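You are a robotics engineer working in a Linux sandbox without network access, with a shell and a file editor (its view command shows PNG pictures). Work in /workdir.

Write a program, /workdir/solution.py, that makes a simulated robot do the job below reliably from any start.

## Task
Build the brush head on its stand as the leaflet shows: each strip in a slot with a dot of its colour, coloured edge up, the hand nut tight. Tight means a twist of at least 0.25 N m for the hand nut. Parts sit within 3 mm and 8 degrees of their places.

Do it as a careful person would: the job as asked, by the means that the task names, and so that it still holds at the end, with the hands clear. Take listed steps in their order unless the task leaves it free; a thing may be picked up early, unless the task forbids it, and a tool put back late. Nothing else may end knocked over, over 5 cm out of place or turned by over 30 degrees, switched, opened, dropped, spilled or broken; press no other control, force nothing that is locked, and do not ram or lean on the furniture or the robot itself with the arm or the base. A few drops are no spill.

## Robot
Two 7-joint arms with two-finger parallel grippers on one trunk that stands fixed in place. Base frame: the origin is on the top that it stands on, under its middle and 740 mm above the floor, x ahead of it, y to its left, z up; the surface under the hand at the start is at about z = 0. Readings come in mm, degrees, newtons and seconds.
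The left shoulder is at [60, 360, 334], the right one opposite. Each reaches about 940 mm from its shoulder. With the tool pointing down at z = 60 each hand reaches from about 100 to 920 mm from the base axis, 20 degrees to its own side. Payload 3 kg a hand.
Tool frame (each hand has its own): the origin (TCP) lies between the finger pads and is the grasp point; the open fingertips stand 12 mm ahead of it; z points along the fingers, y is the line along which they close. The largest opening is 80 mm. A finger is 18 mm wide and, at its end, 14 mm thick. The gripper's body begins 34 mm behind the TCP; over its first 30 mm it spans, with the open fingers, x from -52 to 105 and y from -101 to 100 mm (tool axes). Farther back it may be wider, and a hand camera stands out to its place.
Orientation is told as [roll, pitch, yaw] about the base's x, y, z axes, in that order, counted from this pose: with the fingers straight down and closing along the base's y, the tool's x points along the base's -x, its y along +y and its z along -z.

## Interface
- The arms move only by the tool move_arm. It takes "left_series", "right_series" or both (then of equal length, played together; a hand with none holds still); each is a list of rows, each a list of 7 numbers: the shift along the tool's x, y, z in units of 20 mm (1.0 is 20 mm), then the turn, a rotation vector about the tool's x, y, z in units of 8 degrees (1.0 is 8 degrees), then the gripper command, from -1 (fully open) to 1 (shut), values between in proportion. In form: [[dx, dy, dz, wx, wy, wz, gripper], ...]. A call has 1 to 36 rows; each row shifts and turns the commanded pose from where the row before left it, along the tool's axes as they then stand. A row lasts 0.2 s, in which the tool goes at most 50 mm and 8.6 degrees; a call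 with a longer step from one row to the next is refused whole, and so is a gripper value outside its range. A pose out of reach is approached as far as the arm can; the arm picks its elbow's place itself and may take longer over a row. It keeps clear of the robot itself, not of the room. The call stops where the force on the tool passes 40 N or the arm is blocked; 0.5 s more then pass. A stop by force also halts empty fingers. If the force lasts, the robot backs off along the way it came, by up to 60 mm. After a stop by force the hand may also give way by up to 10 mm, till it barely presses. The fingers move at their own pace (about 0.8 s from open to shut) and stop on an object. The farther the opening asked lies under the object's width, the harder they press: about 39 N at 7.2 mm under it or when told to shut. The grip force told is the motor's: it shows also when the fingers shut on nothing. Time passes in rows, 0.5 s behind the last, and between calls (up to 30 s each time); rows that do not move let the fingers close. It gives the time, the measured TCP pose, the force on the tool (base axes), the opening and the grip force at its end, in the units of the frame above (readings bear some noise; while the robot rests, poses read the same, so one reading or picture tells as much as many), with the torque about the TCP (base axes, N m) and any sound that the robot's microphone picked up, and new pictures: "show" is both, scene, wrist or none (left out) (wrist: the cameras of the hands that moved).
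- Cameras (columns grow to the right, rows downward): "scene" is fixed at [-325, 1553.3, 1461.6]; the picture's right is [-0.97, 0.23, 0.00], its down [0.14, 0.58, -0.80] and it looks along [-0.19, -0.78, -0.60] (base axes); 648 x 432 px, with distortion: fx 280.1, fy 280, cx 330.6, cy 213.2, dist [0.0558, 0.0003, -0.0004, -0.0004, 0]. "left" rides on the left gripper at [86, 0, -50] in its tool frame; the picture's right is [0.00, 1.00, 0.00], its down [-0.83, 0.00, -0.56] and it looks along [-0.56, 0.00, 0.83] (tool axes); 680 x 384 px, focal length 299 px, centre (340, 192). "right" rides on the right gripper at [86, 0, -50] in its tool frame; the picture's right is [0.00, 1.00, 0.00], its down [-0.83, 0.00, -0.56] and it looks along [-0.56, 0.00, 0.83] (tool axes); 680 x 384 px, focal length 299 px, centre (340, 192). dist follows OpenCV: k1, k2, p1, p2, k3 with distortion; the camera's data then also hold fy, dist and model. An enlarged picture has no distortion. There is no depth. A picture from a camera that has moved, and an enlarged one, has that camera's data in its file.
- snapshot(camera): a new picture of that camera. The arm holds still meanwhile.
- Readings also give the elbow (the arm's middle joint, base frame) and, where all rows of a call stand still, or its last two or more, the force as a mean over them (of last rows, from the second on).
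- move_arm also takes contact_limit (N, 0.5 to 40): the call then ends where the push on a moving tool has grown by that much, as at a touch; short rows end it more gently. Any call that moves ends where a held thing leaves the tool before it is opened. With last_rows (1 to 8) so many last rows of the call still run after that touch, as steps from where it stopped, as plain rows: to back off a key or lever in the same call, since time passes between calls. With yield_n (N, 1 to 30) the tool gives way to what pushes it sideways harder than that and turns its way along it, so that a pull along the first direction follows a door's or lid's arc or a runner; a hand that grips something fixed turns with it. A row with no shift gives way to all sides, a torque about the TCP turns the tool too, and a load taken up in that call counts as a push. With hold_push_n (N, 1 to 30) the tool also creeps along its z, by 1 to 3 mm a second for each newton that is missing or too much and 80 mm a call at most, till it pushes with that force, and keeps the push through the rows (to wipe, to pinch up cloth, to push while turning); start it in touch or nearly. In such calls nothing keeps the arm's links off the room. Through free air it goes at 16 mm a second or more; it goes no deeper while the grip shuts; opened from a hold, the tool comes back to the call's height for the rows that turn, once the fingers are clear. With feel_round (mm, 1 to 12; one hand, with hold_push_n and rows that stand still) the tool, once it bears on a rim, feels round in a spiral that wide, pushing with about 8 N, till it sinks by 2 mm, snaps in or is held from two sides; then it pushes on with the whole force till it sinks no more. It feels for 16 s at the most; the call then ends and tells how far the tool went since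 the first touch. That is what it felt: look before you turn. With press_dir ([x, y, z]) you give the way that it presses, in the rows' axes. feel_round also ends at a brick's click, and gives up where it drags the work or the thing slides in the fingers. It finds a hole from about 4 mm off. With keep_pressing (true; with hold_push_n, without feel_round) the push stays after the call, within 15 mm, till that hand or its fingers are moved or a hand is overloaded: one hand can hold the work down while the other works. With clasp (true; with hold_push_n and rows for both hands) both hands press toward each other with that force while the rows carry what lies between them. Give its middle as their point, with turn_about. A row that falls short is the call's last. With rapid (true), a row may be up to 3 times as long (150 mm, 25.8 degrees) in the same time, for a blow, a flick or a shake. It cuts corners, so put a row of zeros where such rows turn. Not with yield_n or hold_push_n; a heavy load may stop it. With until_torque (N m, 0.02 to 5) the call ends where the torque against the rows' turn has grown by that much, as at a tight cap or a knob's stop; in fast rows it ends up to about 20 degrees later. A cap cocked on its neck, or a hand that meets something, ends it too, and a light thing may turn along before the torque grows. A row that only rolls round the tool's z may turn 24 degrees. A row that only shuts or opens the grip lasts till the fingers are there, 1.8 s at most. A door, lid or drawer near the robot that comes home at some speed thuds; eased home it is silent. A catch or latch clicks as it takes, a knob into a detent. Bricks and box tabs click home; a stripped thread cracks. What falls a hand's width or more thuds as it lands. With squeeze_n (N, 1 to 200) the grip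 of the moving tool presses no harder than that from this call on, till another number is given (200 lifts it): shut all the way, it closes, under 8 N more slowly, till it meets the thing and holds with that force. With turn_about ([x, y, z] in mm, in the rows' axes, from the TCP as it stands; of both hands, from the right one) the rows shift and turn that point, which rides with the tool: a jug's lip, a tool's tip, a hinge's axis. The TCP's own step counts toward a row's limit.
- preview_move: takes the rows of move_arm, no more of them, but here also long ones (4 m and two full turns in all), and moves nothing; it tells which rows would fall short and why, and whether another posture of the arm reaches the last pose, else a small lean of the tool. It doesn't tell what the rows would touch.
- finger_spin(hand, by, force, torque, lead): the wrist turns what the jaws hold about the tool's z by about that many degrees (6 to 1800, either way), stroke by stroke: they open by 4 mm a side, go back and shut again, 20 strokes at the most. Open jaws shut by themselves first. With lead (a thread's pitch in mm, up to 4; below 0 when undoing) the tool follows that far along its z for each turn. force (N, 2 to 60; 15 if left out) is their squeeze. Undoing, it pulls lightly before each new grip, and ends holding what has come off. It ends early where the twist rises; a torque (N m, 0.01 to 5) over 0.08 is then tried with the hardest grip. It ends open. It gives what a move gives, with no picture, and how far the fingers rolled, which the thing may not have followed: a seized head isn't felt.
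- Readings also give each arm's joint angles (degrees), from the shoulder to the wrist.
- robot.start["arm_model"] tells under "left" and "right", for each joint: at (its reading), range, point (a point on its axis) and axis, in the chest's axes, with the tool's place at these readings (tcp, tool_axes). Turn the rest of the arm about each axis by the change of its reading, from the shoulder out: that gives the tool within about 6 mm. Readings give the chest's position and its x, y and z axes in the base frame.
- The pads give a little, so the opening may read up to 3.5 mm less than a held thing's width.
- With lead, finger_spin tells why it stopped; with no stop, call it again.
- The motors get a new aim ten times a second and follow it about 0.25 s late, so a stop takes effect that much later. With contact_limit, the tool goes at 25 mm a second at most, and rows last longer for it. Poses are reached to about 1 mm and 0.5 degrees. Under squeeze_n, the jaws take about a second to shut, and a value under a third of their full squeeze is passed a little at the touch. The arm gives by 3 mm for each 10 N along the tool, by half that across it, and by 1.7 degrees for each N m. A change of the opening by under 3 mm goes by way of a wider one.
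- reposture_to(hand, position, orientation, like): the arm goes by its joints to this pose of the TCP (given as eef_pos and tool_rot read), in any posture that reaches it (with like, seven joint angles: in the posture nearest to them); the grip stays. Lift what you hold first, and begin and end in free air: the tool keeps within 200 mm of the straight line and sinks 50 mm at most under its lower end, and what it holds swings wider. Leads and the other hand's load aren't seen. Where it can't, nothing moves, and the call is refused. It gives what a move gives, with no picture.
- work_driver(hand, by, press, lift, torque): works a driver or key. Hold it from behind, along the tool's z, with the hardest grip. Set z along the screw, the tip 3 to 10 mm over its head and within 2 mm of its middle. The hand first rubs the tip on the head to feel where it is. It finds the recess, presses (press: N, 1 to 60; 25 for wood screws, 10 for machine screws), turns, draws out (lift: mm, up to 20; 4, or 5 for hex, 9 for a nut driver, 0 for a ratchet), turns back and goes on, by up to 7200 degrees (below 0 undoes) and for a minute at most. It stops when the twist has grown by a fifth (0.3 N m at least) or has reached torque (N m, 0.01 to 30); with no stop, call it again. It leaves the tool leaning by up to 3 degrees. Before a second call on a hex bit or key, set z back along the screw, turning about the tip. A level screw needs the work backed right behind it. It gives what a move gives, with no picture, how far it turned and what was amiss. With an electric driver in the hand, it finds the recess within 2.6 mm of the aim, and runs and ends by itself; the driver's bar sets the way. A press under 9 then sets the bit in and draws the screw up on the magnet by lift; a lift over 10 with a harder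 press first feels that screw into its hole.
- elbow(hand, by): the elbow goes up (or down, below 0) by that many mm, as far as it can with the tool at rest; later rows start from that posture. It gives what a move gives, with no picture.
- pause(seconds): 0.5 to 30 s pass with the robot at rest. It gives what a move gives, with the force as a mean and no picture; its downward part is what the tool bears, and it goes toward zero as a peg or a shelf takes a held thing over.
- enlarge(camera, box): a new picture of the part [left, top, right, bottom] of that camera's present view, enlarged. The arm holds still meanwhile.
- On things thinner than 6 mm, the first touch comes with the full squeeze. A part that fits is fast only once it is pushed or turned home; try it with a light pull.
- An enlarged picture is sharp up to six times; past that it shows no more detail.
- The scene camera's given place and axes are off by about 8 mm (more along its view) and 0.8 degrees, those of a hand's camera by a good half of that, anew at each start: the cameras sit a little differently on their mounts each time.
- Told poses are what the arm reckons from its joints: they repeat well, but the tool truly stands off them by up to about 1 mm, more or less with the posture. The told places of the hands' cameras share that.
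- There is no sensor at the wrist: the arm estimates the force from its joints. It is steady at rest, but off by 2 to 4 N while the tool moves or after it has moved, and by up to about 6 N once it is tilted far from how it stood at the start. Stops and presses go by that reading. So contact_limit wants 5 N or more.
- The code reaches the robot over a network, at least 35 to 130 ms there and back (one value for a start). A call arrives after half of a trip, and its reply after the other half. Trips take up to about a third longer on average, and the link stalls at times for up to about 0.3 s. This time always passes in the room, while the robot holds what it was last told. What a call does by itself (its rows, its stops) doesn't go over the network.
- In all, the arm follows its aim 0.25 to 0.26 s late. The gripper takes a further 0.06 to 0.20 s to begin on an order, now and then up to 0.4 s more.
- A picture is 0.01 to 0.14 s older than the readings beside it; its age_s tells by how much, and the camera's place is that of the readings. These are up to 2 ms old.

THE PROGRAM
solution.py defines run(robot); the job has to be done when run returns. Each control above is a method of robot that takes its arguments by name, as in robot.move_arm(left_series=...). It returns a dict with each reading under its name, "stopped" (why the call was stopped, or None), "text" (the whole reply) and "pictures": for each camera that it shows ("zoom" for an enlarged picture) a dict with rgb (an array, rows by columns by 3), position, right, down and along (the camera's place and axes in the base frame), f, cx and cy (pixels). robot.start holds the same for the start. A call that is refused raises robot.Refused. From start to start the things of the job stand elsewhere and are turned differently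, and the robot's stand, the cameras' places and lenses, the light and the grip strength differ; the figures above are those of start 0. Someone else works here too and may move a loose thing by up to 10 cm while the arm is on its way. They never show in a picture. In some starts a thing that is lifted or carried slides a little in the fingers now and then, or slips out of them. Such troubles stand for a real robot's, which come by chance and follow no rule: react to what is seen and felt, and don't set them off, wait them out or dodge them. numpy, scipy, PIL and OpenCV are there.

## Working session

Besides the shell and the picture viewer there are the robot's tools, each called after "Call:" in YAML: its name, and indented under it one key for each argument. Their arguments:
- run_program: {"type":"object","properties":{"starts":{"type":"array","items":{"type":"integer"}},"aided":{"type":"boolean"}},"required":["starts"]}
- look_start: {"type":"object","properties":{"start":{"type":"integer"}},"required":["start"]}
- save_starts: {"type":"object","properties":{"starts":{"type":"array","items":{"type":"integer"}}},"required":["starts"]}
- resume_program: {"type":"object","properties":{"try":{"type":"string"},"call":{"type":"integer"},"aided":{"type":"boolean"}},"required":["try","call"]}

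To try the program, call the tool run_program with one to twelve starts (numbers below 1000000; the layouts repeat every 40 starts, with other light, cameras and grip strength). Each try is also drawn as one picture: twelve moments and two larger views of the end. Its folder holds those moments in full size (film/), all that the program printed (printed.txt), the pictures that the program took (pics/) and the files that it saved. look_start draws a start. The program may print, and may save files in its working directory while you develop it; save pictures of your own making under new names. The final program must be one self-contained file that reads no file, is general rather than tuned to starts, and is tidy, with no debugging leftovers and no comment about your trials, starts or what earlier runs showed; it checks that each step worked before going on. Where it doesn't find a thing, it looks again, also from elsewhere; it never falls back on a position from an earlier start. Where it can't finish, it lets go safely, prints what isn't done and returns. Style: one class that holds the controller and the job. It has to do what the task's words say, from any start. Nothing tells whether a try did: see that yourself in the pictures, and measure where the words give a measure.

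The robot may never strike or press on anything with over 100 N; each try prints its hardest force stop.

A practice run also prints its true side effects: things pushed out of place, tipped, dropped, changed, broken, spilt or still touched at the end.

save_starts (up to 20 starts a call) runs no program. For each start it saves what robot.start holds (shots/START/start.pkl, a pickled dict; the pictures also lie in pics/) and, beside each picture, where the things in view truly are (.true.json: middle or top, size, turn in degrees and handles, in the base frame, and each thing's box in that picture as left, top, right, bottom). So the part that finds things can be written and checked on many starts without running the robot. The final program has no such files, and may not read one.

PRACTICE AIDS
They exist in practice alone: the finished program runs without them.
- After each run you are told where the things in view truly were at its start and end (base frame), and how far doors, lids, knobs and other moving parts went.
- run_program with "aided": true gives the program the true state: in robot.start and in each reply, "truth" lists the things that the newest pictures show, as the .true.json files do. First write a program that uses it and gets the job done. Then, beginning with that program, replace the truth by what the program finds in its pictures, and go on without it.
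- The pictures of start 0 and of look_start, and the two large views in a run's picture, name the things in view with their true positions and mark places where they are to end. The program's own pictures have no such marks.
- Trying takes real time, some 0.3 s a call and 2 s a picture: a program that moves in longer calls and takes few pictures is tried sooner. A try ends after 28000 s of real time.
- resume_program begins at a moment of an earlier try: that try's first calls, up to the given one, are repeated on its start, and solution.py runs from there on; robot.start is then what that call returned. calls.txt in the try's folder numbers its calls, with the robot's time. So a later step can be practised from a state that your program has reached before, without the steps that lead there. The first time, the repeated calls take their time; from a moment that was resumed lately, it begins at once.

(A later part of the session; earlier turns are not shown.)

```bash
cd /workdir && python3 - <<'E'
from PIL import Image
d='runs/045_start1033/pics/'
import glob
fs=sorted(glob.glob(d+'*.png'))[-7:]
print(fs)
ims=[Image.open(f).convert('RGB') for f in fs[-6:]]
print([i.size for i in ims])
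W=640
out=Image.new('RGB',(W*3,2*480))
for k,i in enumerate(ims):
    i.thumbnail((W,480)); out.paste(i,((k%3)*W,(k//3)*480))
out.save('/tmp/a.png')
E
cat src/20_motion.py; ls dev
```

```text
['runs/045_start1033/pics/624_zoom.png', 'runs/045_start1033/pics/631_zoom.png', 'runs/045_start1033/pics/639_zoom.png', 'runs/045_start1033/pics/644_zoom.png', 'runs/045_start1033/pics/645_zoom.png', 'runs/045_start1033/pics/646_zoom.png', 'runs/045_start1033/pics/839_zoom.png']
[(680, 384), (680, 384), (680, 384), (680, 384), (680, 384), (680, 384)]
    # ------------------------------------------------------------------ kinematics

    def read_arm_model(self, hand):
        model, chest = self.now["arm_model"][hand], np.array(self.now["chest position"])
        axes = unit(np.array(model["axis"]))
        tool = shift(*(np.array(model["tcp"]) + chest))
        tool[:3, :3] = Rotation.from_matrix(np.array(model["tool_axes"]).T).as_matrix()
        low, high = np.array(model["range"]).T
        points = np.array(model["point"]) + chest
        return Record(at=np.array(model["at"]), low=low, high=high, points=points, shoulder=points[0], axes=axes,
                      cross=np.array([np.cross(np.eye(3), axis) for axis in axes]), tool=tool)

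    def forward(self, hand, joints):
        """Tool poses, and a point and the direction of each joint's axis, for rows of joint angles."""
        arm = self.arm[hand]
        angles = np.radians(joints - arm.at)[..., None, None]
        turns = np.eye(3) + np.sin(angles) * arm.cross + (1 - np.cos(angles)) * (arm.cross @ arm.cross)
        link = np.tile(np.eye(4), (len(joints), 1, 1))
        points, axes = [], []
        for i in range(7):
            points.append(link[:, :3, :3] @ arm.points[i] + link[:, :3, 3])
            axes.append(link[:, :3, :3] @ arm.axes[i])
            link[:, :3, :3] = link[:, :3, :3] @ turns[:, i]
            link[:, :3, 3] = points[-1] - link[:, :3, :3] @ arm.points[i]
        return link @ arm.tool, np.stack(points, 1), np.stack(axes, 1)

    def inverse(self, hand, poses, joints, rounds=16):
        """Damped least squares from the given postures; gives the postures and which of them reach their pose."""
        low, high = self.arm[hand].low + 2.5, self.arm[hand].high - [2.5, 2.5, 2.5, 0.8, 2.5, 2.5, 2.5]
        for _ in range(rounds):
            tool, points, axes = self.forward(hand, joints)
            twist = Rotation.from_matrix(poses[:, :3, :3] @ tool[:, :3, :3].transpose(0, 2, 1)).as_rotvec()
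            error = np.hstack([(poses[:, :3, 3] - tool[:, :3, 3]) / 300, twist])
            reached = np.linalg.norm(error, axis=1) < 0.002
            if reached.all():
                break
            jacobian = np.concatenate([np.cross(axes, tool[:, None, :3, 3] - points) / 300, axes], 2)
            weighted = jacobian * np.clip(np.minimum(joints - low, high - joints) / 4, 0.03, 1)[..., None]
            gain = np.linalg.solve(jacobian.transpose(0, 2, 1) @ weighted + 1e-4 * np.eye(6), error[..., None])
            step = np.degrees((weighted @ gain)[..., 0])
            joints = np.clip(joints + step * np.minimum(1, 25 / (np.abs(step).max(1, keepdims=True) + 1e-9)), low, high)
        return joints, reached

    def first_postures(self, hand, poses, swivel):
        """Guesses with the arm pointing at each pose, the elbow swung aside by swivel and the wrist rolled to fit."""
        arm = self.arm[hand]
        wrist = poses[:, :3, 3] - 200 * poses[:, :3, 2] - arm.shoulder
        bearing = np.degrees(np.arctan2(wrist[:, 1], wrist[:, 0])) * np.sign(arm.axes[0, 2])
        far = np.clip((np.hypot(wrist[:, 0], wrist[:, 1]) - 300) / 450, 0, 1)
        joints = np.outer(1 - far, [0, -20, 0, 160, 0, 45, 0]) + np.outer(far, [0, 45, 0, 70, 0, 65, 0])
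        joints[:, 0] = bearing + swivel * np.where(joints[:, 1] > 0, 0.7, 0.9)
        joints[:, 2] = -swivel
        tool, _, axes = self.forward(hand, joints)
        across = np.cross(tool[:, :3, 1], poses[:, :3, 1])
        roll = np.degrees(np.arctan2((across * axes[:, 6]).sum(1), (tool[:, :3, 1] * poses[:, :3, 1]).sum(1)))
        middle = (arm.low[6] + arm.high[6]) / 2
        joints[:, 6] = middle + wrap(roll - middle)
        return np.clip(joints, arm.low + 5, arm.high - 5)

    # ------------------------------------------------------------------ solids and clearance

    @staticmethod
    def solid(pose, half_x, half_y, half_z, radius=0.0):
        """A box about the pose whose upright edges are rounded outward by radius: a cylinder if it has no width."""
        return Record(pose=pose, back=inv(pose), half=np.array([half_x, half_y, half_z]), radius=radius)

    @staticmethod
    def gap(points, solids):
        """Signed distance from each point to the nearest solid."""
        nearest = np.full(points.shape[:-1], 1e3, np.float32)
        for solid in solids:
            local = points @ solid.back[:3, :3].T.astype(np.float32) + solid.back[:3, 3].astype(np.float32)
            x, y, z = np.moveaxis(np.abs(local) - solid.half.astype(np.float32), -1, 0)
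            side = np.hypot(np.maximum(x, 0), np.maximum(y, 0)) + np.minimum(np.maximum(x, y), 0) - solid.radius
            nearest = np.minimum(nearest, np.hypot(np.maximum(side, 0), np.maximum(z, 0))
                                 + np.minimum(np.maximum(side, z), 0))
        return nearest

    def part_solids(self, kind, pose):
        if kind in COLOURS:
            return [self.solid(pose, *STRIP / 2)]
        if kind == "stand":
            return [self.solid(pose @ shift(z=COLLAR / 2), 0, 0, COLLAR / 2, 22),
                    self.solid(pose @ shift(z=SHOULDER / 2), 6, 6, SHOULDER / 2),
                    self.solid(pose @ shift(z=TIP / 2), 0, 0, TIP / 2, 5)]
        return [self.solid(pose, 0, 0, ROUND[kind][1] / 2, ROUND[kind][0])]

    def rack_pose(self, colour, index):
        """Where a strip stands in its rack on the kit board."""
        return self.board @ shift(44 * index - 22, 160 if colour == "red" else -160, BOARD_TOP + STRIP[2] / 2) @ turn(Z, -90)

    def ground(self):
        """The bench, the kit board and the stand's plate."""
        bench = self.solid(shift(300, 0, -50), 1000, 2000, 50)
        return [bench] if self.board is None else [bench, self.solid(self.board, 130, 290, BOARD_TOP), self.plate()]

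    def on_bench(self, point):
        """Whether a place lies safely on this job's part of the bench."""
        ahead, aside, _ = (inv(self.board) @ shift(*point))[:3, 3]
        return point[0] > 60 and ahead < 250 and abs(aside) < 295

    def plate(self):
        return self.solid(self.stand.pose @ shift(z=PLATE / 2), 65, 65, PLATE / 2)

    def racks(self):
        return [self.solid(self.rack_pose(colour, i) @ shift(z=-STRIP[2] / 2), 32, 11.3, 12) for colour in COLOURS for i in range(4)]

    def post(self):
        return self.solid(self.board @ shift(-90, 45), 0, 0, POST_TOP, 9)

    def leaflet_solid(self):
        """The leaning leaflet; as long as it isn't found, a wall where it could stand."""
        if self.leaflet is None:
            return self.solid(self.board @ shift(155) @ turn(Y, 27) @ shift(150, 0, 148), 150, 300, 152)
        return self.solid(self.leaflet @ turn(Y, 27) @ shift(150, 0, 148), 150, 222, 152)

    def fixtures(self):
        """The racks, the washer's post, the leaflet, the wall and the things of the neighbouring job."""
        if self.board is None:
            return [self.solid(shift(700), 250, 2000, 270), self.solid(shift(300), 200, 2000, 160),
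                    self.solid(shift(1185), 500, 2000, 2000)]
        return self.racks() + [
            self.solid(self.board @ shift(895), 500, 2000, 2000),
            self.leaflet_solid(), self.solid(self.board @ shift(-90, 45, BOARD_TOP), 20, 20, 2), self.post(),
            self.solid(self.board @ shift(-25, -620), 102, 297, 19),
            self.solid(self.board @ shift(130, -615), 16, 302, 63),
            self.solid(self.board @ shift(300, -900), 150, 300, 280)]

    def things(self, without=()):
        """The solids of the spindle and of all known parts."""
        parts = [part for part in [self.stand] + self.loose + self.built
                 if part is not None and part is not self.held and not any(part is other for other in without)]
        return [solid for part in parts for solid in self.part_solids(part.kind, part.pose)]

    def column(self, hand):
        """The room that has to be left round the foot and the column of an arm."""
        foot = shift(*self.arm[hand].shoulder[:2])
        return [self.solid(foot @ shift(-25), 25, 0, 104, 101.5), self.solid(foot @ shift(-25), 25, 0, 152, 95),
                self.solid(foot, 0, 0, 400, 66)]

    def trunk(self):
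        return [self.solid(shift(-60), 0, 0, 1100, 64), self.solid(shift(-60), 0, 0, 40, 85)]

    def body(self):
        """The robot's fixed parts."""
        return self.trunk() + self.column("left") + self.column("right")

    @staticmethod
    def box_points(low, high, spacing):
        """Points on the faces of a box."""
        axes = [np.linspace(a, b, int(np.ceil((b - a) / spacing)) + 1) for a, b in zip(low, high)]
        grid = np.stack(np.meshgrid(*axes), -1).reshape(-1, 3)
        return grid[(np.isclose(grid, low) | np.isclose(grid, high)).any(1)]

    def finger_points(self, opening):
        finger = np.vstack([self.box_points((-9, 0, -6), (9, 14, 12), 5),
                            self.box_points((-10, 9, -16), (10, 20, -14), 7),
                            self.box_points((-11, 14, -34), (11, 26, -22), 8)]) + Y * opening / 2
        return np.vstack([finger, finger * [1, -1, 1]])

    def palm_points(self):
        return np.vstack([self.box_points((-21, -100, -34), (21, 100, -34), 9),
                          self.box_points((-28, -103, -100), (28, 103, -48), 20),
                          self.box_points((-54, -18, -86), (-31, 18, -48), 10),
                          self.box_points((68, -16, -86), (107, 16, -49), 12),
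                          self.box_points((30, -6, -100), (68, 6, -72), 14)])

    def surface_points(self, solid, margin=0.0):
        """Points on the surface of a box or a cylinder, or so far outside it."""
        half = solid.half + [solid.radius, solid.radius, 0] + margin
        points = self.box_points(-half, half, 8)
        if solid.radius:
            points[:, :2] /= np.maximum(1, np.hypot(points[:, 0], points[:, 1]) / half[0])[:, None]
        return apply(solid.pose, points)

    def part_points(self, kind, pose):
        return self.surface_points(self.part_solids(kind, pose)[0])

    def link_gap(self, hand, joints):
        """How far the links of the arm stay from the room, the trunk, its own column and the other arm."""
        tool, points, _ = self.forward(hand, joints)
        elbow, wrist = points[:, 3:4], points[:, 4:5]
        housing = apply(tool, np.outer([-150, -225], Z))
        links = np.hstack([elbow + (wrist - elbow) * np.linspace(0, 1, 7)[:, None], housing, (wrist + housing[:, 1:]) / 2])
        others = self.fixtures() + self.things() + self.trunk() + self.column(self.other(hand))
        shoulder = self.arm[self.other(hand)].shoulder
        palm = np.abs(apply(tool, np.outer(np.linspace(-70, 70, 5), Y) - 70 * Z) - shoulder)
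        return np.min([self.gap(links, others).min(1) - 58,
                       self.gap(links[:, 2:], self.column(hand)).min(1) - 52,
                       np.linalg.norm(np.hstack([links[:, :7], points[:, 6:]]) - shoulder, axis=2).min(1) - 198,
                       np.linalg.norm(np.maximum(palm - 62 * Y, 0), axis=2).min(1) - 130], 0)

    def hand_cost(self, poses, opening, target=None, leeway=0.0):
        """The cost of tool poses by how close the hand comes to things; infinite where it could touch."""
        shape = poses.shape[:-2]
        poses = poses.reshape(-1, 4, 4).astype(np.float32)
        fingers = apply(poses, self.finger_points(opening).astype(np.float32))
        palm = apply(poses, self.palm_points().astype(np.float32))
        centres = poses[:, :3, 3]

        def least(points, solids, reach):
            return self.gap(points, [s for s in solids if self.gap(centres, [s]).min() < reach]).min(1)

        margins = [(least(fingers, self.ground(), 80), 1.2, 1.5),
                   (least(fingers, self.fixtures() + self.things([target]), 90) + leeway, 1.5, 6.0),
                   (least(palm, self.fixtures() + self.things() + self.ground(), 170) + leeway, 2.0, 8.0),
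                   (least(np.hstack([palm, fingers[:, ::3]]), self.body(), 170) + leeway, 0.0, 15.0)]
        cost = sum(np.where(gap < need, np.inf, 12 * np.clip((wish - gap) / wish, 0, 1) ** 2) for gap, need, wish in margins)
        return cost.reshape(shape)

    def setback_cost(self, hand, paths):
        """The cost of paths that pass near poses where this hand has failed; infinite where it has failed twice."""
        around, near, same = np.zeros((3, len(paths)))
        for pose in (pose for who, pose in self.setbacks if who == hand):
            offsets = inv(pose) @ paths
            apart, likeness = np.linalg.norm(offsets[..., :3, 3], axis=-1), np.trace(offsets, axis1=-2, axis2=-1)
            around += apart[:, 0] < 60
            near += ((apart < 20) & (likeness > 3.88)).any(1)
            same += ((apart < 5) & (likeness > 3.98)).any(1)
        return np.where(same < 2, 8 * around + 20 * near, np.inf)

    def arm_cost(self, hand, paths):
        """The cost of the best posture that follows each path, and that posture at the path's first pose."""
        arm = self.arm[hand]
        best, first = np.full(len(paths), np.inf), np.zeros((len(paths), 7))
        for swivel in (0, 30, -30, 60, -60):
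            rows = np.flatnonzero(best > 8 + 0.3 * max(abs(swivel) - 30, 0))
            if not len(rows):
                break
            joints = self.first_postures(hand, paths[rows, -1], swivel)
            cost = np.zeros(len(rows))
            for k in reversed(range(paths.shape[1])):
                joints, reached = self.inverse(hand, paths[rows, k], joints)
                slack = np.minimum(joints - arm.low, arm.high - joints)
                slack[:, 3] = np.minimum(slack[:, 3], joints[:, 3] - 32)
                room = self.link_gap(hand, joints)
                here = (12 * (np.clip(1 - slack / 16, 0, None) ** 2).sum(1) + 10 * np.clip(1 - room / 25, 0, 1)
                        + 0.05 * np.abs(joints[:, 4]))
                cost = np.maximum(cost, np.where(reached & (room > 0), here, np.inf))
            cost += 0.1 * abs(swivel)
            better = cost < best[rows]
            best[rows[better]], first[rows[better]] = cost[better], joints[better]
        return best + self.setback_cost(hand, paths), first

    def plan(self, hand, paths, costs, opening, target=None, enough=4):
        """The cheapest ways to follow one of the paths (rows of tool poses), best first."""
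        paths, costs, ways = np.asarray(paths), np.asarray(costs, float), []
        order = np.argsort(costs, kind="stable")
        for begin in range(0, len(order), 150):
            rows = order[begin:begin + 150]
            if len(ways) >= enough and ways[enough // 2].cost <= costs[rows[0]] + 2:
                break
            near = self.hand_cost(paths[rows, -1], opening, target)
            rows, near = rows[np.isfinite(near)], near[np.isfinite(near)]
            if len(rows):
                arm, joints = self.arm_cost(hand, paths[rows])
                ways += [Record(hand=hand, index=row, path=paths[row], joints=joints[i], cost=costs[row] + near[i] + arm[i],
                                checked=False) for i, row in enumerate(rows) if np.isfinite(arm[i])]
            ways.sort(key=lambda way: way.cost)
            ways = self.with_free_course(ways, opening, target, enough)
        return ways[:enough]

    def with_free_course(self, ways, opening, target, enough):
        """Drops the leading ways on which the hand would touch something before their last pose."""
        kept = []
        for i, way in enumerate(ways):
            if len(kept) == enough:
                return kept + ways[i:]
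            if not way.checked:
                course = [pose for a, b in zip(way.path, way.path[1:]) for pose in self.between(a, b, 14)[:-1]]
                way.checked = not course or np.isfinite(self.hand_cost(np.array(course), opening, target)).all()
            if way.checked:
                kept.append(way)
        return kept

    @staticmethod
    def between(start, end, step):
        """Poses along the straight way from start to end, without the start."""
        twist = Rotation.from_matrix(start[:3, :3].T @ end[:3, :3]).as_rotvec(degrees=True)
        move = end[:3, 3] - start[:3, 3]
        count = int(np.ceil(max(np.linalg.norm(move) / step, np.linalg.norm(twist) / 8, 0.5)))
        return [shift(*move * k / count) @ start @ turn(twist, k / count) for k in range(1, count + 1)]

    # ------------------------------------------------------------------ motion

    @staticmethod
    def other(hand):
        return HANDS[1 - HANDS.index(hand)]

    def tcp(self, hand):
        pose = shift(*self.now[hand + "_eef_pos"])
        pose[:3, :3] = Rotation.from_euler("xyz", self.now[hand + "_tool_rot"], degrees=True).as_matrix()
        return pose @ DOWN

    def joints(self, hand):
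        return np.array(self.now[hand + "_joint angles"], float)

    def rows(self, hand, poses):
        """The rows of move_arm that lead from the commanded pose through the poses."""
        rows, last = [], self.aim[hand]
        for pose in poses:
            step = inv(last) @ pose
            twist = Rotation.from_matrix(step[:3, :3]).as_rotvec(degrees=True)
            rows.append([float(value) for value in (*step[:3, 3] / 20, *twist / 8, 1 - self.jaw[hand] / 40)])
            last = pose
        return rows

    def move(self, hand, target, step=35.0, **options):
        """Moves the tool straight to the target; tells whether it got there without a stop."""
        self.parked.discard(hand)
        poses = self.between(self.aim[hand], target, step)
        for begin in range(0, len(poses), 36):
            batch, start = poses[begin:begin + 36], self.aim[hand]
            self.now = self.robot.move_arm(**{hand + "_series": self.rows(hand, batch)}, **options)
            here, stop = self.tcp(hand), self.now["stopped"]
            if stop and "on the row's line" in stop:
                way = batch[-1][:3, 3] - start[:3, 3]
                share = np.clip((here[:3, 3] - start[:3, 3]) @ way / max(way @ way, 1e-9), 0, 1)
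                self.aim[hand] = shift(*start[:3, 3] + share * way - batch[-1][:3, 3]) @ batch[int(share * (len(batch) - 1))]
                self.aim[hand][:3, 3] = start[:3, 3] + share * way
                return False
            if stop or np.linalg.norm(here[:3, 3] - batch[-1][:3, 3]) > 6:
                self.aim[hand] = here
                return False
            self.aim[hand] = batch[-1]
        return True

    def home_in(self, hand, target, step, **options):
        """Like move, but makes up for how far the tool stands off its commanded place."""
        self.aim[hand] = shift(*self.tcp(hand)[:3, 3] - self.aim[hand][:3, 3]) @ self.aim[hand]
        return self.move(hand, target, step, **options)

    def set_jaws(self, hand, opening):
        self.jaw[hand] = float(np.clip(opening, 0, 80))
        self.now = self.robot.move_arm(**{hand + "_series": self.rows(hand, [self.aim[hand]])})

    def spin(self, hand, sense, torque):
        """Spins the nut down (1) or up (-1) its thread till something stops it."""
        for _ in range(6):
            self.now = self.robot.finger_spin(hand=hand, by=1200 * sense, force=15, torque=torque, lead=THREAD_PITCH * sense)
            self.aim[hand], self.jaw[hand] = self.tcp(hand), self.now[hand + "_opening"]
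            if self.now["stopped"]:
                break

    def roll(self, hand, angle):
        """Rolls the tool briskly round its own z."""
        poses = [self.aim[hand] @ turn(Z, angle * k / 4) for k in range(1, 5)]
        self.now = self.robot.move_arm(**{hand + "_series": self.rows(hand, poses)})
        self.aim[hand] = self.tcp(hand) if self.now["stopped"] else poses[-1]

    def twist(self, hand):
        """The twist about the upright that the resting hand bears, as a mean of some readings."""
        return np.mean([self.robot.pause(seconds=0.5)[hand + "_ft_torque"][2] for _ in range(4)])

    def in_reach(self, hand, poses):
        """Asks the robot whether the arm can follow the poses from where it stands."""
        return "fall short" not in self.robot.preview_move(**{hand + "_series": self.rows(hand, poses)})["text"]

    def reposture(self, hand, joints, pose=None):
        pose = self.forward(hand, joints[None])[0][0] if pose is None else pose
        angles = Rotation.from_matrix((pose @ DOWN)[:3, :3]).as_euler("xyz", degrees=True)
        try:
            self.now = self.robot.reposture_to(hand=hand, position=pose[:3, 3].tolist(), orientation=angles.tolist(),
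                                               like=joints.tolist())
        except self.robot.Refused:
            return False
        self.parked.discard(hand)
        arrived = not self.now["stopped"] and np.linalg.norm(self.tcp(hand)[:3, 3] - pose[:3, 3]) < 4
        self.aim[hand] = self.berth[hand] = pose if arrived else self.tcp(hand)
        return arrived

    def sweep_is_free(self, hand, *stations):
        """Whether the arm and its load stay clear of the room while the joints go evenly from one posture to the next."""
        postures = np.vstack([np.linspace(start, end, 20) for start, end in zip(stations, stations[1:])])
        poses, links = self.forward(hand, postures)[0], self.link_gap(hand, postures)
        points = [self.finger_points(self.jaw[hand])[::4], self.palm_points()[::2]]
        if self.held is not None and self.held.hand == hand:
            points.append(self.part_points(self.held.kind, self.held.in_hand))
        gaps = self.gap(apply(poses, np.vstack(points)), self.ground() + self.fixtures() + self.things()).min(1)
        return gaps.min() > min(20.0, gaps[0] - 3, gaps[-1] - 3) and links.min() > min(0.0, links[0], links[-1]) - 3

    def sweep(self, hand, joints, pose):
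        """Goes by the joints to a posture, over a raised posture if the direct way is barred."""
        if self.sweep_is_free(hand, self.joints(hand), joints) and self.reposture(hand, joints, pose):
            return True
        start = self.joints(hand)
        for back, share in product((0, 15, 30), (0.25, 0.5, 0.8)):
            over = (start + joints) / 2
            over[1:6] += share * (PARKED - over)[1:6]
            over[1] -= back
            if self.sweep_is_free(hand, start, over, joints):
                return self.reposture(hand, over) and self.reposture(hand, joints, pose)
        return False

    def swing(self, hand, joints, pose=None):
        """Sweeps to a posture.

        An arm that cannot leave its place first goes back to where it came in, up and off the wall, or to its last posture.
        """
        start, berth = self.joints(hand), self.berth[hand]
        if self.sweep(hand, joints, pose):
            return True
        if np.abs(self.joints(hand) - start).max() > 1 or hand in self.parked:
            return False
        for refuge in (berth, self.drawn_back(berth, berth[2, 3] + 70)):
            course = np.array(self.between(self.aim[hand], refuge, 20)[1:])
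            if (len(course) and np.isfinite(self.hand_cost(course, 80)).all() and self.in_reach(hand, [refuge])
                    and self.move(hand, refuge) and self.sweep(hand, joints, pose)):
                return True
        return (self.held is None and bool(self.trail[hand]) and self.sweep(hand, self.trail[hand].pop(), None)
                and self.sweep(hand, joints, pose))

    @staticmethod
    def drawn_back(pose, height):
        """The pose moved well off the wall, and up to the height."""
        return shift(min(470 - pose[0, 3], 0), 0, max(height - pose[2, 3], 0)) @ pose

    def rise(self, hand, height=CARRY_HEIGHT):
        """Lifts the tool to the height, backing out along its fingers if it cannot go straight up."""
        here = self.aim[hand]
        lift = height - here[2, 3]
        if lift < 3:
            return
        ways = [shift(z=lift) @ here, here @ shift(z=lift / min(here[2, 2], -0.5))]
        self.move(hand, next((way for way in ways if self.in_reach(hand, [way])), ways[0]))

    def park(self, hand):
        if hand not in self.parked:
            self.rise(hand)
            if not any(self.swing(hand, PARKED) for _ in range(5)):
                raise RuntimeError(f"the {hand} arm cannot get out of the way")
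            self.parked.add(hand)
            self.trail[hand] = []

    def enter(self, way):
        """Brings the arm to the first pose of a planned way; tells whether it can follow the rest."""
        self.park(self.other(way.hand))
        self.rise(way.hand, min(CARRY_HEIGHT, way.path[0][2, 3]))
        before = self.joints(way.hand)
        if not self.swing(way.hand, way.joints, way.path[0]):
            if "left the tool" not in (self.now["stopped"] or ""):
                self.setbacks.append((way.hand, way.path[0]))
            return False
        self.trail[way.hand].append(before)
        if len(way.path) > 1 and not self.in_reach(way.hand, way.path[1:]):
            self.setbacks += [(way.hand, way.path[-1])] * 2
            return False
        return True

b2.sh
base.py
build.sh
collect.py
data.py
ed.py
fails.sh
final_a.py
hook.py
ins.py
kin.py
lg.sh
lib.py
mk_pairs.py
mont.py
rep.py
show.py
t_63.py
t_all.py
t_base.py
t_base2.py
t_bias.py
t_bu.py
t_bu2.py
t_cal.py
t_cal2.py
t_cal3.py
t_col.py
t_dots.py
t_edge.py
t_fing.py
t_flat.py
t_gf.py
t_hue.py
t_inh.py
t_ko.py
t_land.py
t_lost.py
t_lost2.py
t_m.py
t_map.py
t_mount.py
t_near.py
t_near2.py
t_nut.py
t_own.py
t_pairs.py
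t_plan.py
t_plan2.py
t_pv.py
t_r11.py
t_r11b.py
t_rack.py
t_rec.py
t_rect.py
t_ref.py
t_res.py
t_res2.py
t_rs.py
t_rs2.py
t_s24.py
t_s29.py
t_seed.py
t_seed2.py
t_self.py
t_strip.py
t_stuck.py
t_tip.py
t_v.py
t_w63.py
x_bare.py
x_drop.py
x_nut.py
x_nut2.py
x_nut3.py
x_probe.py
x_probe2.py
x_probe3.py
x_probe4.py
x_probe5.py
x_sel.py
```

View /tmp/a.png

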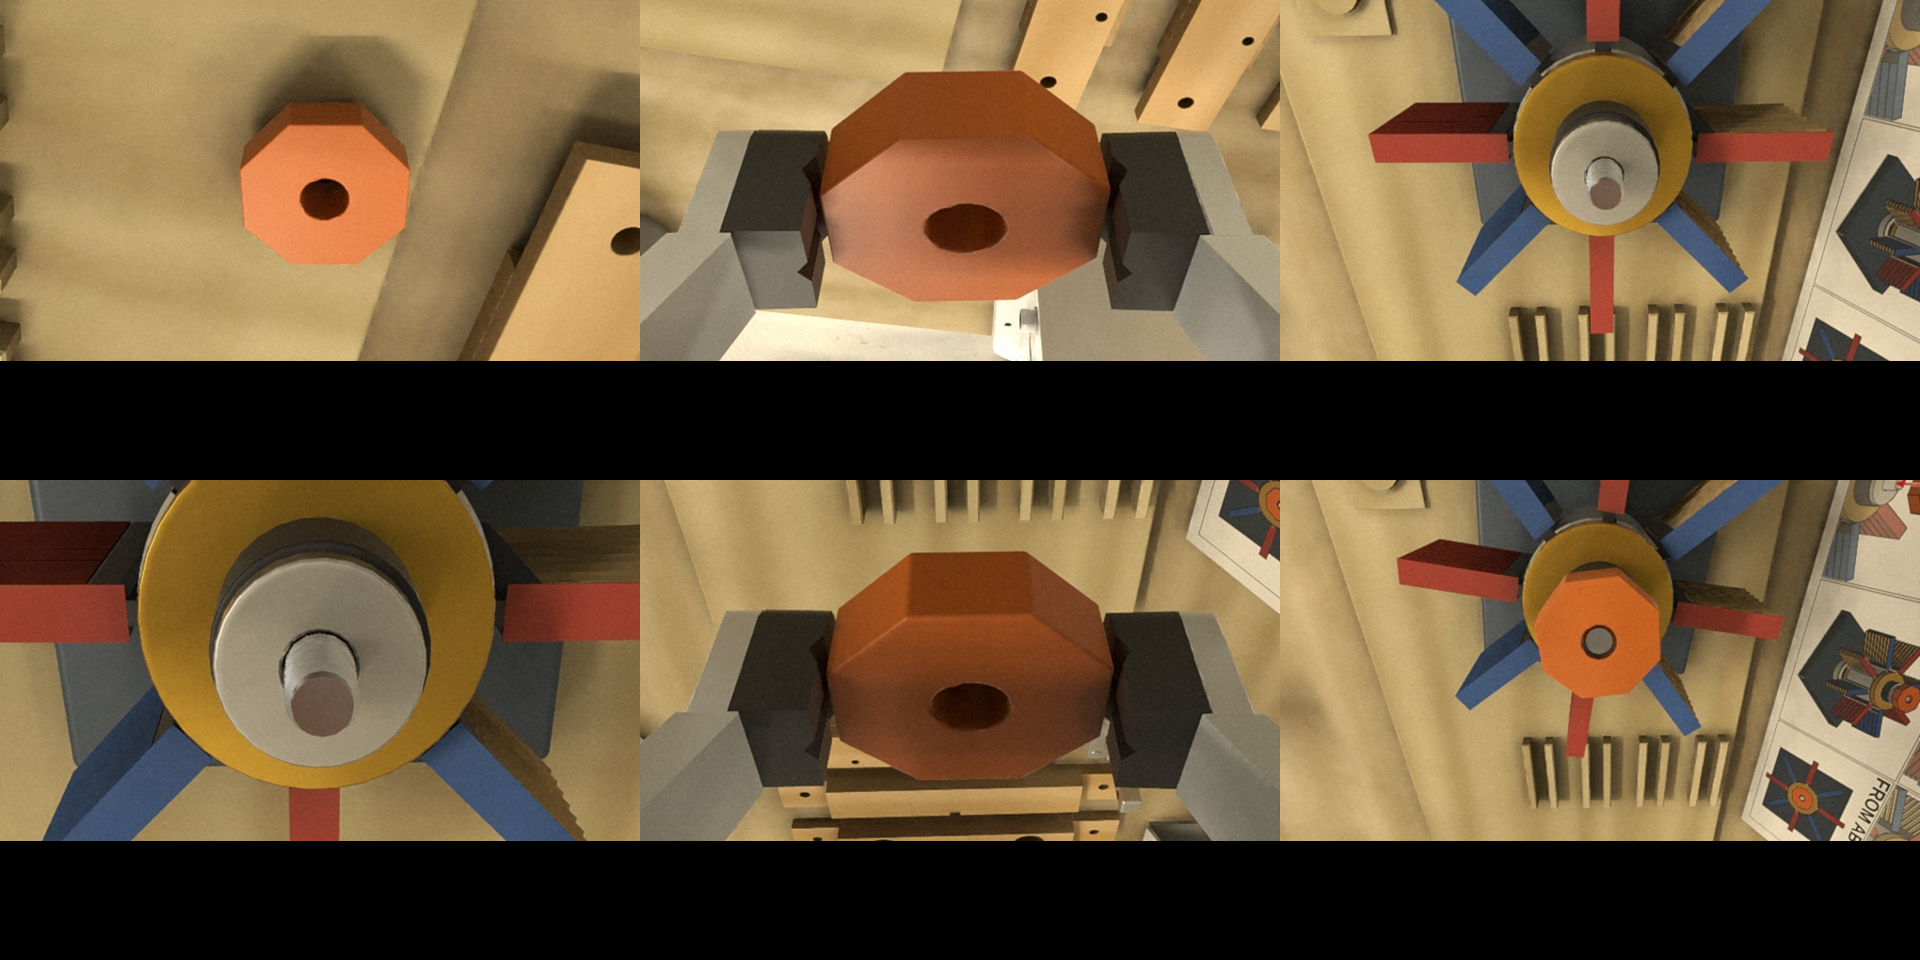

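```bash
cd /workdir && python3 - <<'E'
from PIL import Image
import json
d='runs/045_start1033/pics/'
a=Image.open(d+'644_zoom.png').convert('RGB').resize((1360,768),Image.LANCZOS)
b=Image.open(d+'839_zoom.png').convert('RGB').resize((1360,768),Image.LANCZOS)
o=Image.new('RGB',(1360,1536)); o.paste(a,(0,0)); o.paste(b,(0,768)); o.save('/tmp/a.png')
for n in ('644','839'): print(open(d+n+'_zoom.json').read())
E
cat src/30_camera.py; sed -n 1,400p src/40_fit.py | grep -n "def "; cat dev/base.py | head -60
```

```text
{"position": [362.5, 146.6, 281.3], "right": [0.9997, -0.012, 0.0224], "down": [-0.0226, -0.8257, 0.5637], "along": [0.0117, -0.5641, -0.8257], "f": 529.0, "cx": 342.1, "cy": 339.6, "age_s": 0.046}
{"position": [362.5, 146.7, 281.5], "right": [0.9998, -0.0108, 0.0164], "down": [-0.0181, -0.8251, 0.5647], "along": [0.0074, -0.5649, -0.8251], "f": 444.5, "cx": 338.4, "cy": 285.4, "age_s": 0.043}
    # ------------------------------------------------------------------ cameras

    @staticmethod
    def told_camera(picture):
        pose = shift(*picture["position"])
        axes = np.column_stack([picture["right"], picture["down"], picture["along"]])
        pose[:3, :3] = Rotation.from_matrix(axes).as_matrix()
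        return pose

    def shot(self, hand, picture):
        image = cv2.GaussianBlur(np.asarray(picture["rgb"], np.float32), (0, 0), 0.7)
        return Record(hand=hand, image=image, told=self.told_camera(picture), wobble=estimate(np.eye(4), WOBBLE), f=picture["f"],
                      centre=np.array([picture["cx"], picture["cy"]]) - 0.5, tool=self.tcp(hand),
                      opening=self.now[hand + "_opening"])

    def camera(self, shot):
        return shot.told @ self.lens[shot.hand].pose @ shot.wobble.pose

    def project(self, shot, points):
        local = apply(inv(self.camera(shot)), np.atleast_2d(points))
        return shot.centre + shot.f * local[..., :2] / np.maximum(local[..., 2:], 1.0)

    def cast(self, shot, pixels, height):
        """Where the rays through the pixels meet the level plane at the height."""
        camera, pixels = self.camera(shot), np.atleast_2d(pixels)
        rays = np.column_stack([(pixels - shot.centre) / shot.f, np.ones(len(pixels))]) @ camera[:3, :3].T
        return camera[:3, 3] + rays * (height - camera[2, 3]) / np.minimum(rays[:, 2:], -1e-3)

    def settle(self, hand):
        self.now = self.robot.move_arm(**{hand + "_series": self.rows(hand, [self.aim[hand]])})

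    def wide_shot(self, hand):
        return self.shot(hand, self.robot.snapshot(camera=hand)["pictures"][hand])

    def close_shot(self, hand, point, reach):
        """An enlarged picture that shows reach mm round the point."""
        size = np.array(self.frame[::-1], float)
        local = apply(inv(self.tcp(hand) @ self.mount[hand] @ self.lens[hand].pose), np.atleast_2d(point))[0]
        depth = max(local[2], 30.0)
        half = size / size[1] * np.clip(self.focal * reach / depth, size[1] / 12, size[1] / 2)
        middle = np.clip(size / 2 + self.focal * local[:2] / depth, half, size - half)
        box = [float(value) for value in (*middle - half, *middle + half)]
        return self.shot(hand, self.robot.enlarge(camera=hand, box=box)["pictures"]["zoom"])

    def view_pose(self, hand, target, distance, slant, yaw):
        """The tool pose from which the camera sees the target, slanted from straight above, clear of the fingers."""
        sight = self.mount[hand][:3, :3] @ unit(np.array([0, -0.15, 1]))
        pose = turn(Z, yaw) @ turn(Y, np.degrees(np.arctan2(-sight[0], sight[2])) - slant) @ DOWN
        pose[:3, 3] = target - pose[:3, :3] @ (self.mount[hand][:3, 3] + distance * sight)
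        return pose

    def bearing(self, hand, point):
        offset = np.asarray(point)[:2] - self.arm[hand].shoulder[:2]
        return np.degrees(np.arctan2(offset[1], offset[0]))

    def take_view(self, hands, target, options, drawback=lambda eyes: 0.0):
        """Takes one of the hands to the best of the views (distance, slant, yaw, cost); gives that hand, or None."""
        ways = []
        for hand in hands:
            poses = np.array([self.view_pose(hand, target, distance, slant, self.bearing(hand, target) + yaw)
                              for distance, slant, yaw, _ in options])
            costs = np.array(options)[:, 3] + drawback((poses @ self.mount[hand])[:, :3, 3]) + 4 * (hand in self.parked)
            high = poses[:, 2, 3] > CARRY_HEIGHT - 25
            ways += self.plan(hand, poses[high, None], costs[high], 80, enough=3)
        for way in sorted(ways, key=lambda way: way.cost):
            if self.enter(way):
                self.settle(way.hand)
                return way.hand
        return None

    def go_look(self, hands, target, distance, slant=0.0, yaw=0.0):
        """Takes one of the hands to a view as near to the wished one as it can."""
        return self.take_view(hands, target, [
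            (distance + a, slant + b, yaw + c, 0.08 * abs(a) + 0.4 * abs(b) + 0.2 * abs(c))
            for a, b, c in product((0, 60, -50), (0, 15, -15, 30), (0, 25, -25, 50, -50))])

    def go_see(self, point, earlier, face=None):
        """Takes a hand to a clear view of the point, from another side than the earlier pictures and not along a face."""
        around = point + np.vstack([self.polygon(24, 6), 0 * Z])
        screens = self.things(self.loose) + self.body() + [self.leaflet_solid()]

        def drawback(eyes):
            rays = around[:, None] + unit(eyes[:, None] - around)[:, :, None] * np.arange(16, 200, 6.0)[:, None]
            hidden = (self.gap(rays, screens).min(2) < 0).mean(1)
            alike = [unit(eyes - point) @ unit(self.camera(shot)[:3, 3] - point) for shot in earlier]
            edgewise = 0.0 if face is None else ramp(np.abs(unit(eyes - point) @ face), 0.55, 0.1)
            return 50 * hidden + 25 * edgewise + sum(80 * ramp(cosine, 0.82, 0.99) for cosine in alike)

        return self.take_view(HANDS, point, [
            (distance, slant, yaw, 0.04 * abs(distance - 280) + 0.15 * slant + 0.02 * abs(yaw))
            for distance, slant, yaw in product((280, 340, 230), (0, 18, 32, 42), range(-150, 181, 30))], drawback)

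4:    def edges(starts, ends, first, second, spacing, smooth=False):
14:    def polygon(radius, sides):
19:    def loop(self, corners, face, spacing):
23:    def prism(self, corners, low, high, spacing, underside=True):
33:    def turned(rows, count):
38:    def hub_outline(self):
50:    def strip_outline(self):
66:    def stand_outline(self):
78:    def round_outline(self, kind):
88:    def outline(self, kind):
96:    def facing(self, shot, kind, pose):
104:    def finger_solids(self, shot):
109:    def in_view(self, shot, points, screens):
123:    def visible(self, shot, part):
130:    def trace(self, shot, pose, rows):
137:    def match(self, shot, part, rows, reach):
158:    def coarse_match(self, shot, part):
165:    def misfit(self, match):
169:    def adjust(self, matches, unknowns):
193:    def fit(self, shots, parts, reaches, also=()):
import numpy as np, cv2, pickle
from scipy.spatial.transform import Rotation as Rot
R0=np.diag([-1.,1,-1])
def rpy(r,p,y): return Rot.from_euler('xyz',[r,p,y],degrees=True).as_matrix()@R0
class B:
    def __init__(s,robot):
        s.r=robot; s.last=robot.start; s.g={h:(1 if s.last[h+'_gripper_force']>5 else 1-s.last[h+'_opening']/40) for h in ('left','right')}
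        s.cmd={h:s.pose(h) for h in ('left','right')}
    def pose(s,h):
        return np.array(s.last[h+'_eef_pos'],float), rpy(*s.last[h+'_tool_rot'])
    def rows(s,h,p,R,step=40,n=None):
        p0,Ra=s.cmd[h]
        p=np.array(p,float)
        rv=Rot.from_matrix(Ra.T@R).as_rotvec()
        if n is None: n=int(max(1,np.ceil(np.linalg.norm(p-p0)/step),np.ceil(np.degrees(np.linalg.norm(rv))/8)))
        out=[];Rc=Ra
        for i in range(n):
            d=Rc.T@(p-p0)/n
            out.append([*(d/20),*(np.degrees(rv)/n/8),float(np.clip(s.g[h],-1,1))])
            Rc=Rc@Rot.from_rotvec(rv/n).as_matrix()
        return [[float(x) for x in r] for r in out]
    def rep(s,tag,h):
        o=s.last; print(tag,h,o[h+'_eef_pos'],o[h+'_tool_rot'],'F',o[h+'_force'],'T',o[h+'_ft_torque'],o[h+'_opening'],o[h+'_gripper_force'],o['stopped'],o['t'],{k:v for k,v in o.items() if 'sound' in k or 'short' in k or 'felt' in k or 'feel' in k})
    def go(s,h,p,R=None,step=40,n=None,**k):
        if R is None: R=s.cmd[h][1]
        rows=s.rows(h,p,R,step,n)
        for i in range(0,len(rows),36):
            s.last=s.r.move_arm(**{h+'_series':rows[i:i+36]},**k)
            if s.last['stopped']: break
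        s.cmd[h]=(np.array(p,float),R)
        if s.last['stopped'] or np.linalg.norm(s.pose(h)[0]-p)>5: s.cmd[h]=s.pose(h)
        s.rep('go %s'%np.round(p,1),h)
        return s.last
    def grip(s,h,w,**k):
        s.g[h]=1-w/40
        s.last=s.r.move_arm(**{h+'_series':[[0,0,0,0,0,0,s.g[h]]]},**k); s.rep('grip',h)
    def snap(s,h,name):
        o=s.r.snapshot(camera=h); pic=o['pictures'][h]
        pickle.dump((pic,s.last),open(name+'.pkl','wb')); return pic
    def zoom(s,h,box,name):
        o=s.r.enlarge(camera=h,box=[float(x) for x in box]); pic=o['pictures']['zoom']
        pickle.dump((pic,s.last),open(name+'.pkl','wb')); return pic
    def zoomat(s,h,target,half,name):
        p,R=s.pose(h); q=R.T@(np.array(target)-p)-[86,0,-51.3]
        d=q@[-0.5627,0,0.8266]; u=340+299*q[1]/d; v=192+299*(q@[-0.8266,0,-0.5627])/d
        w=min(max(299*half/d,32),190); W=w*680/384; u=np.clip(u,W,680-W); v=np.clip(v,w,384-w)
        return s.zoom(h,[u-W,v-w,u+W,v+w],name)
```

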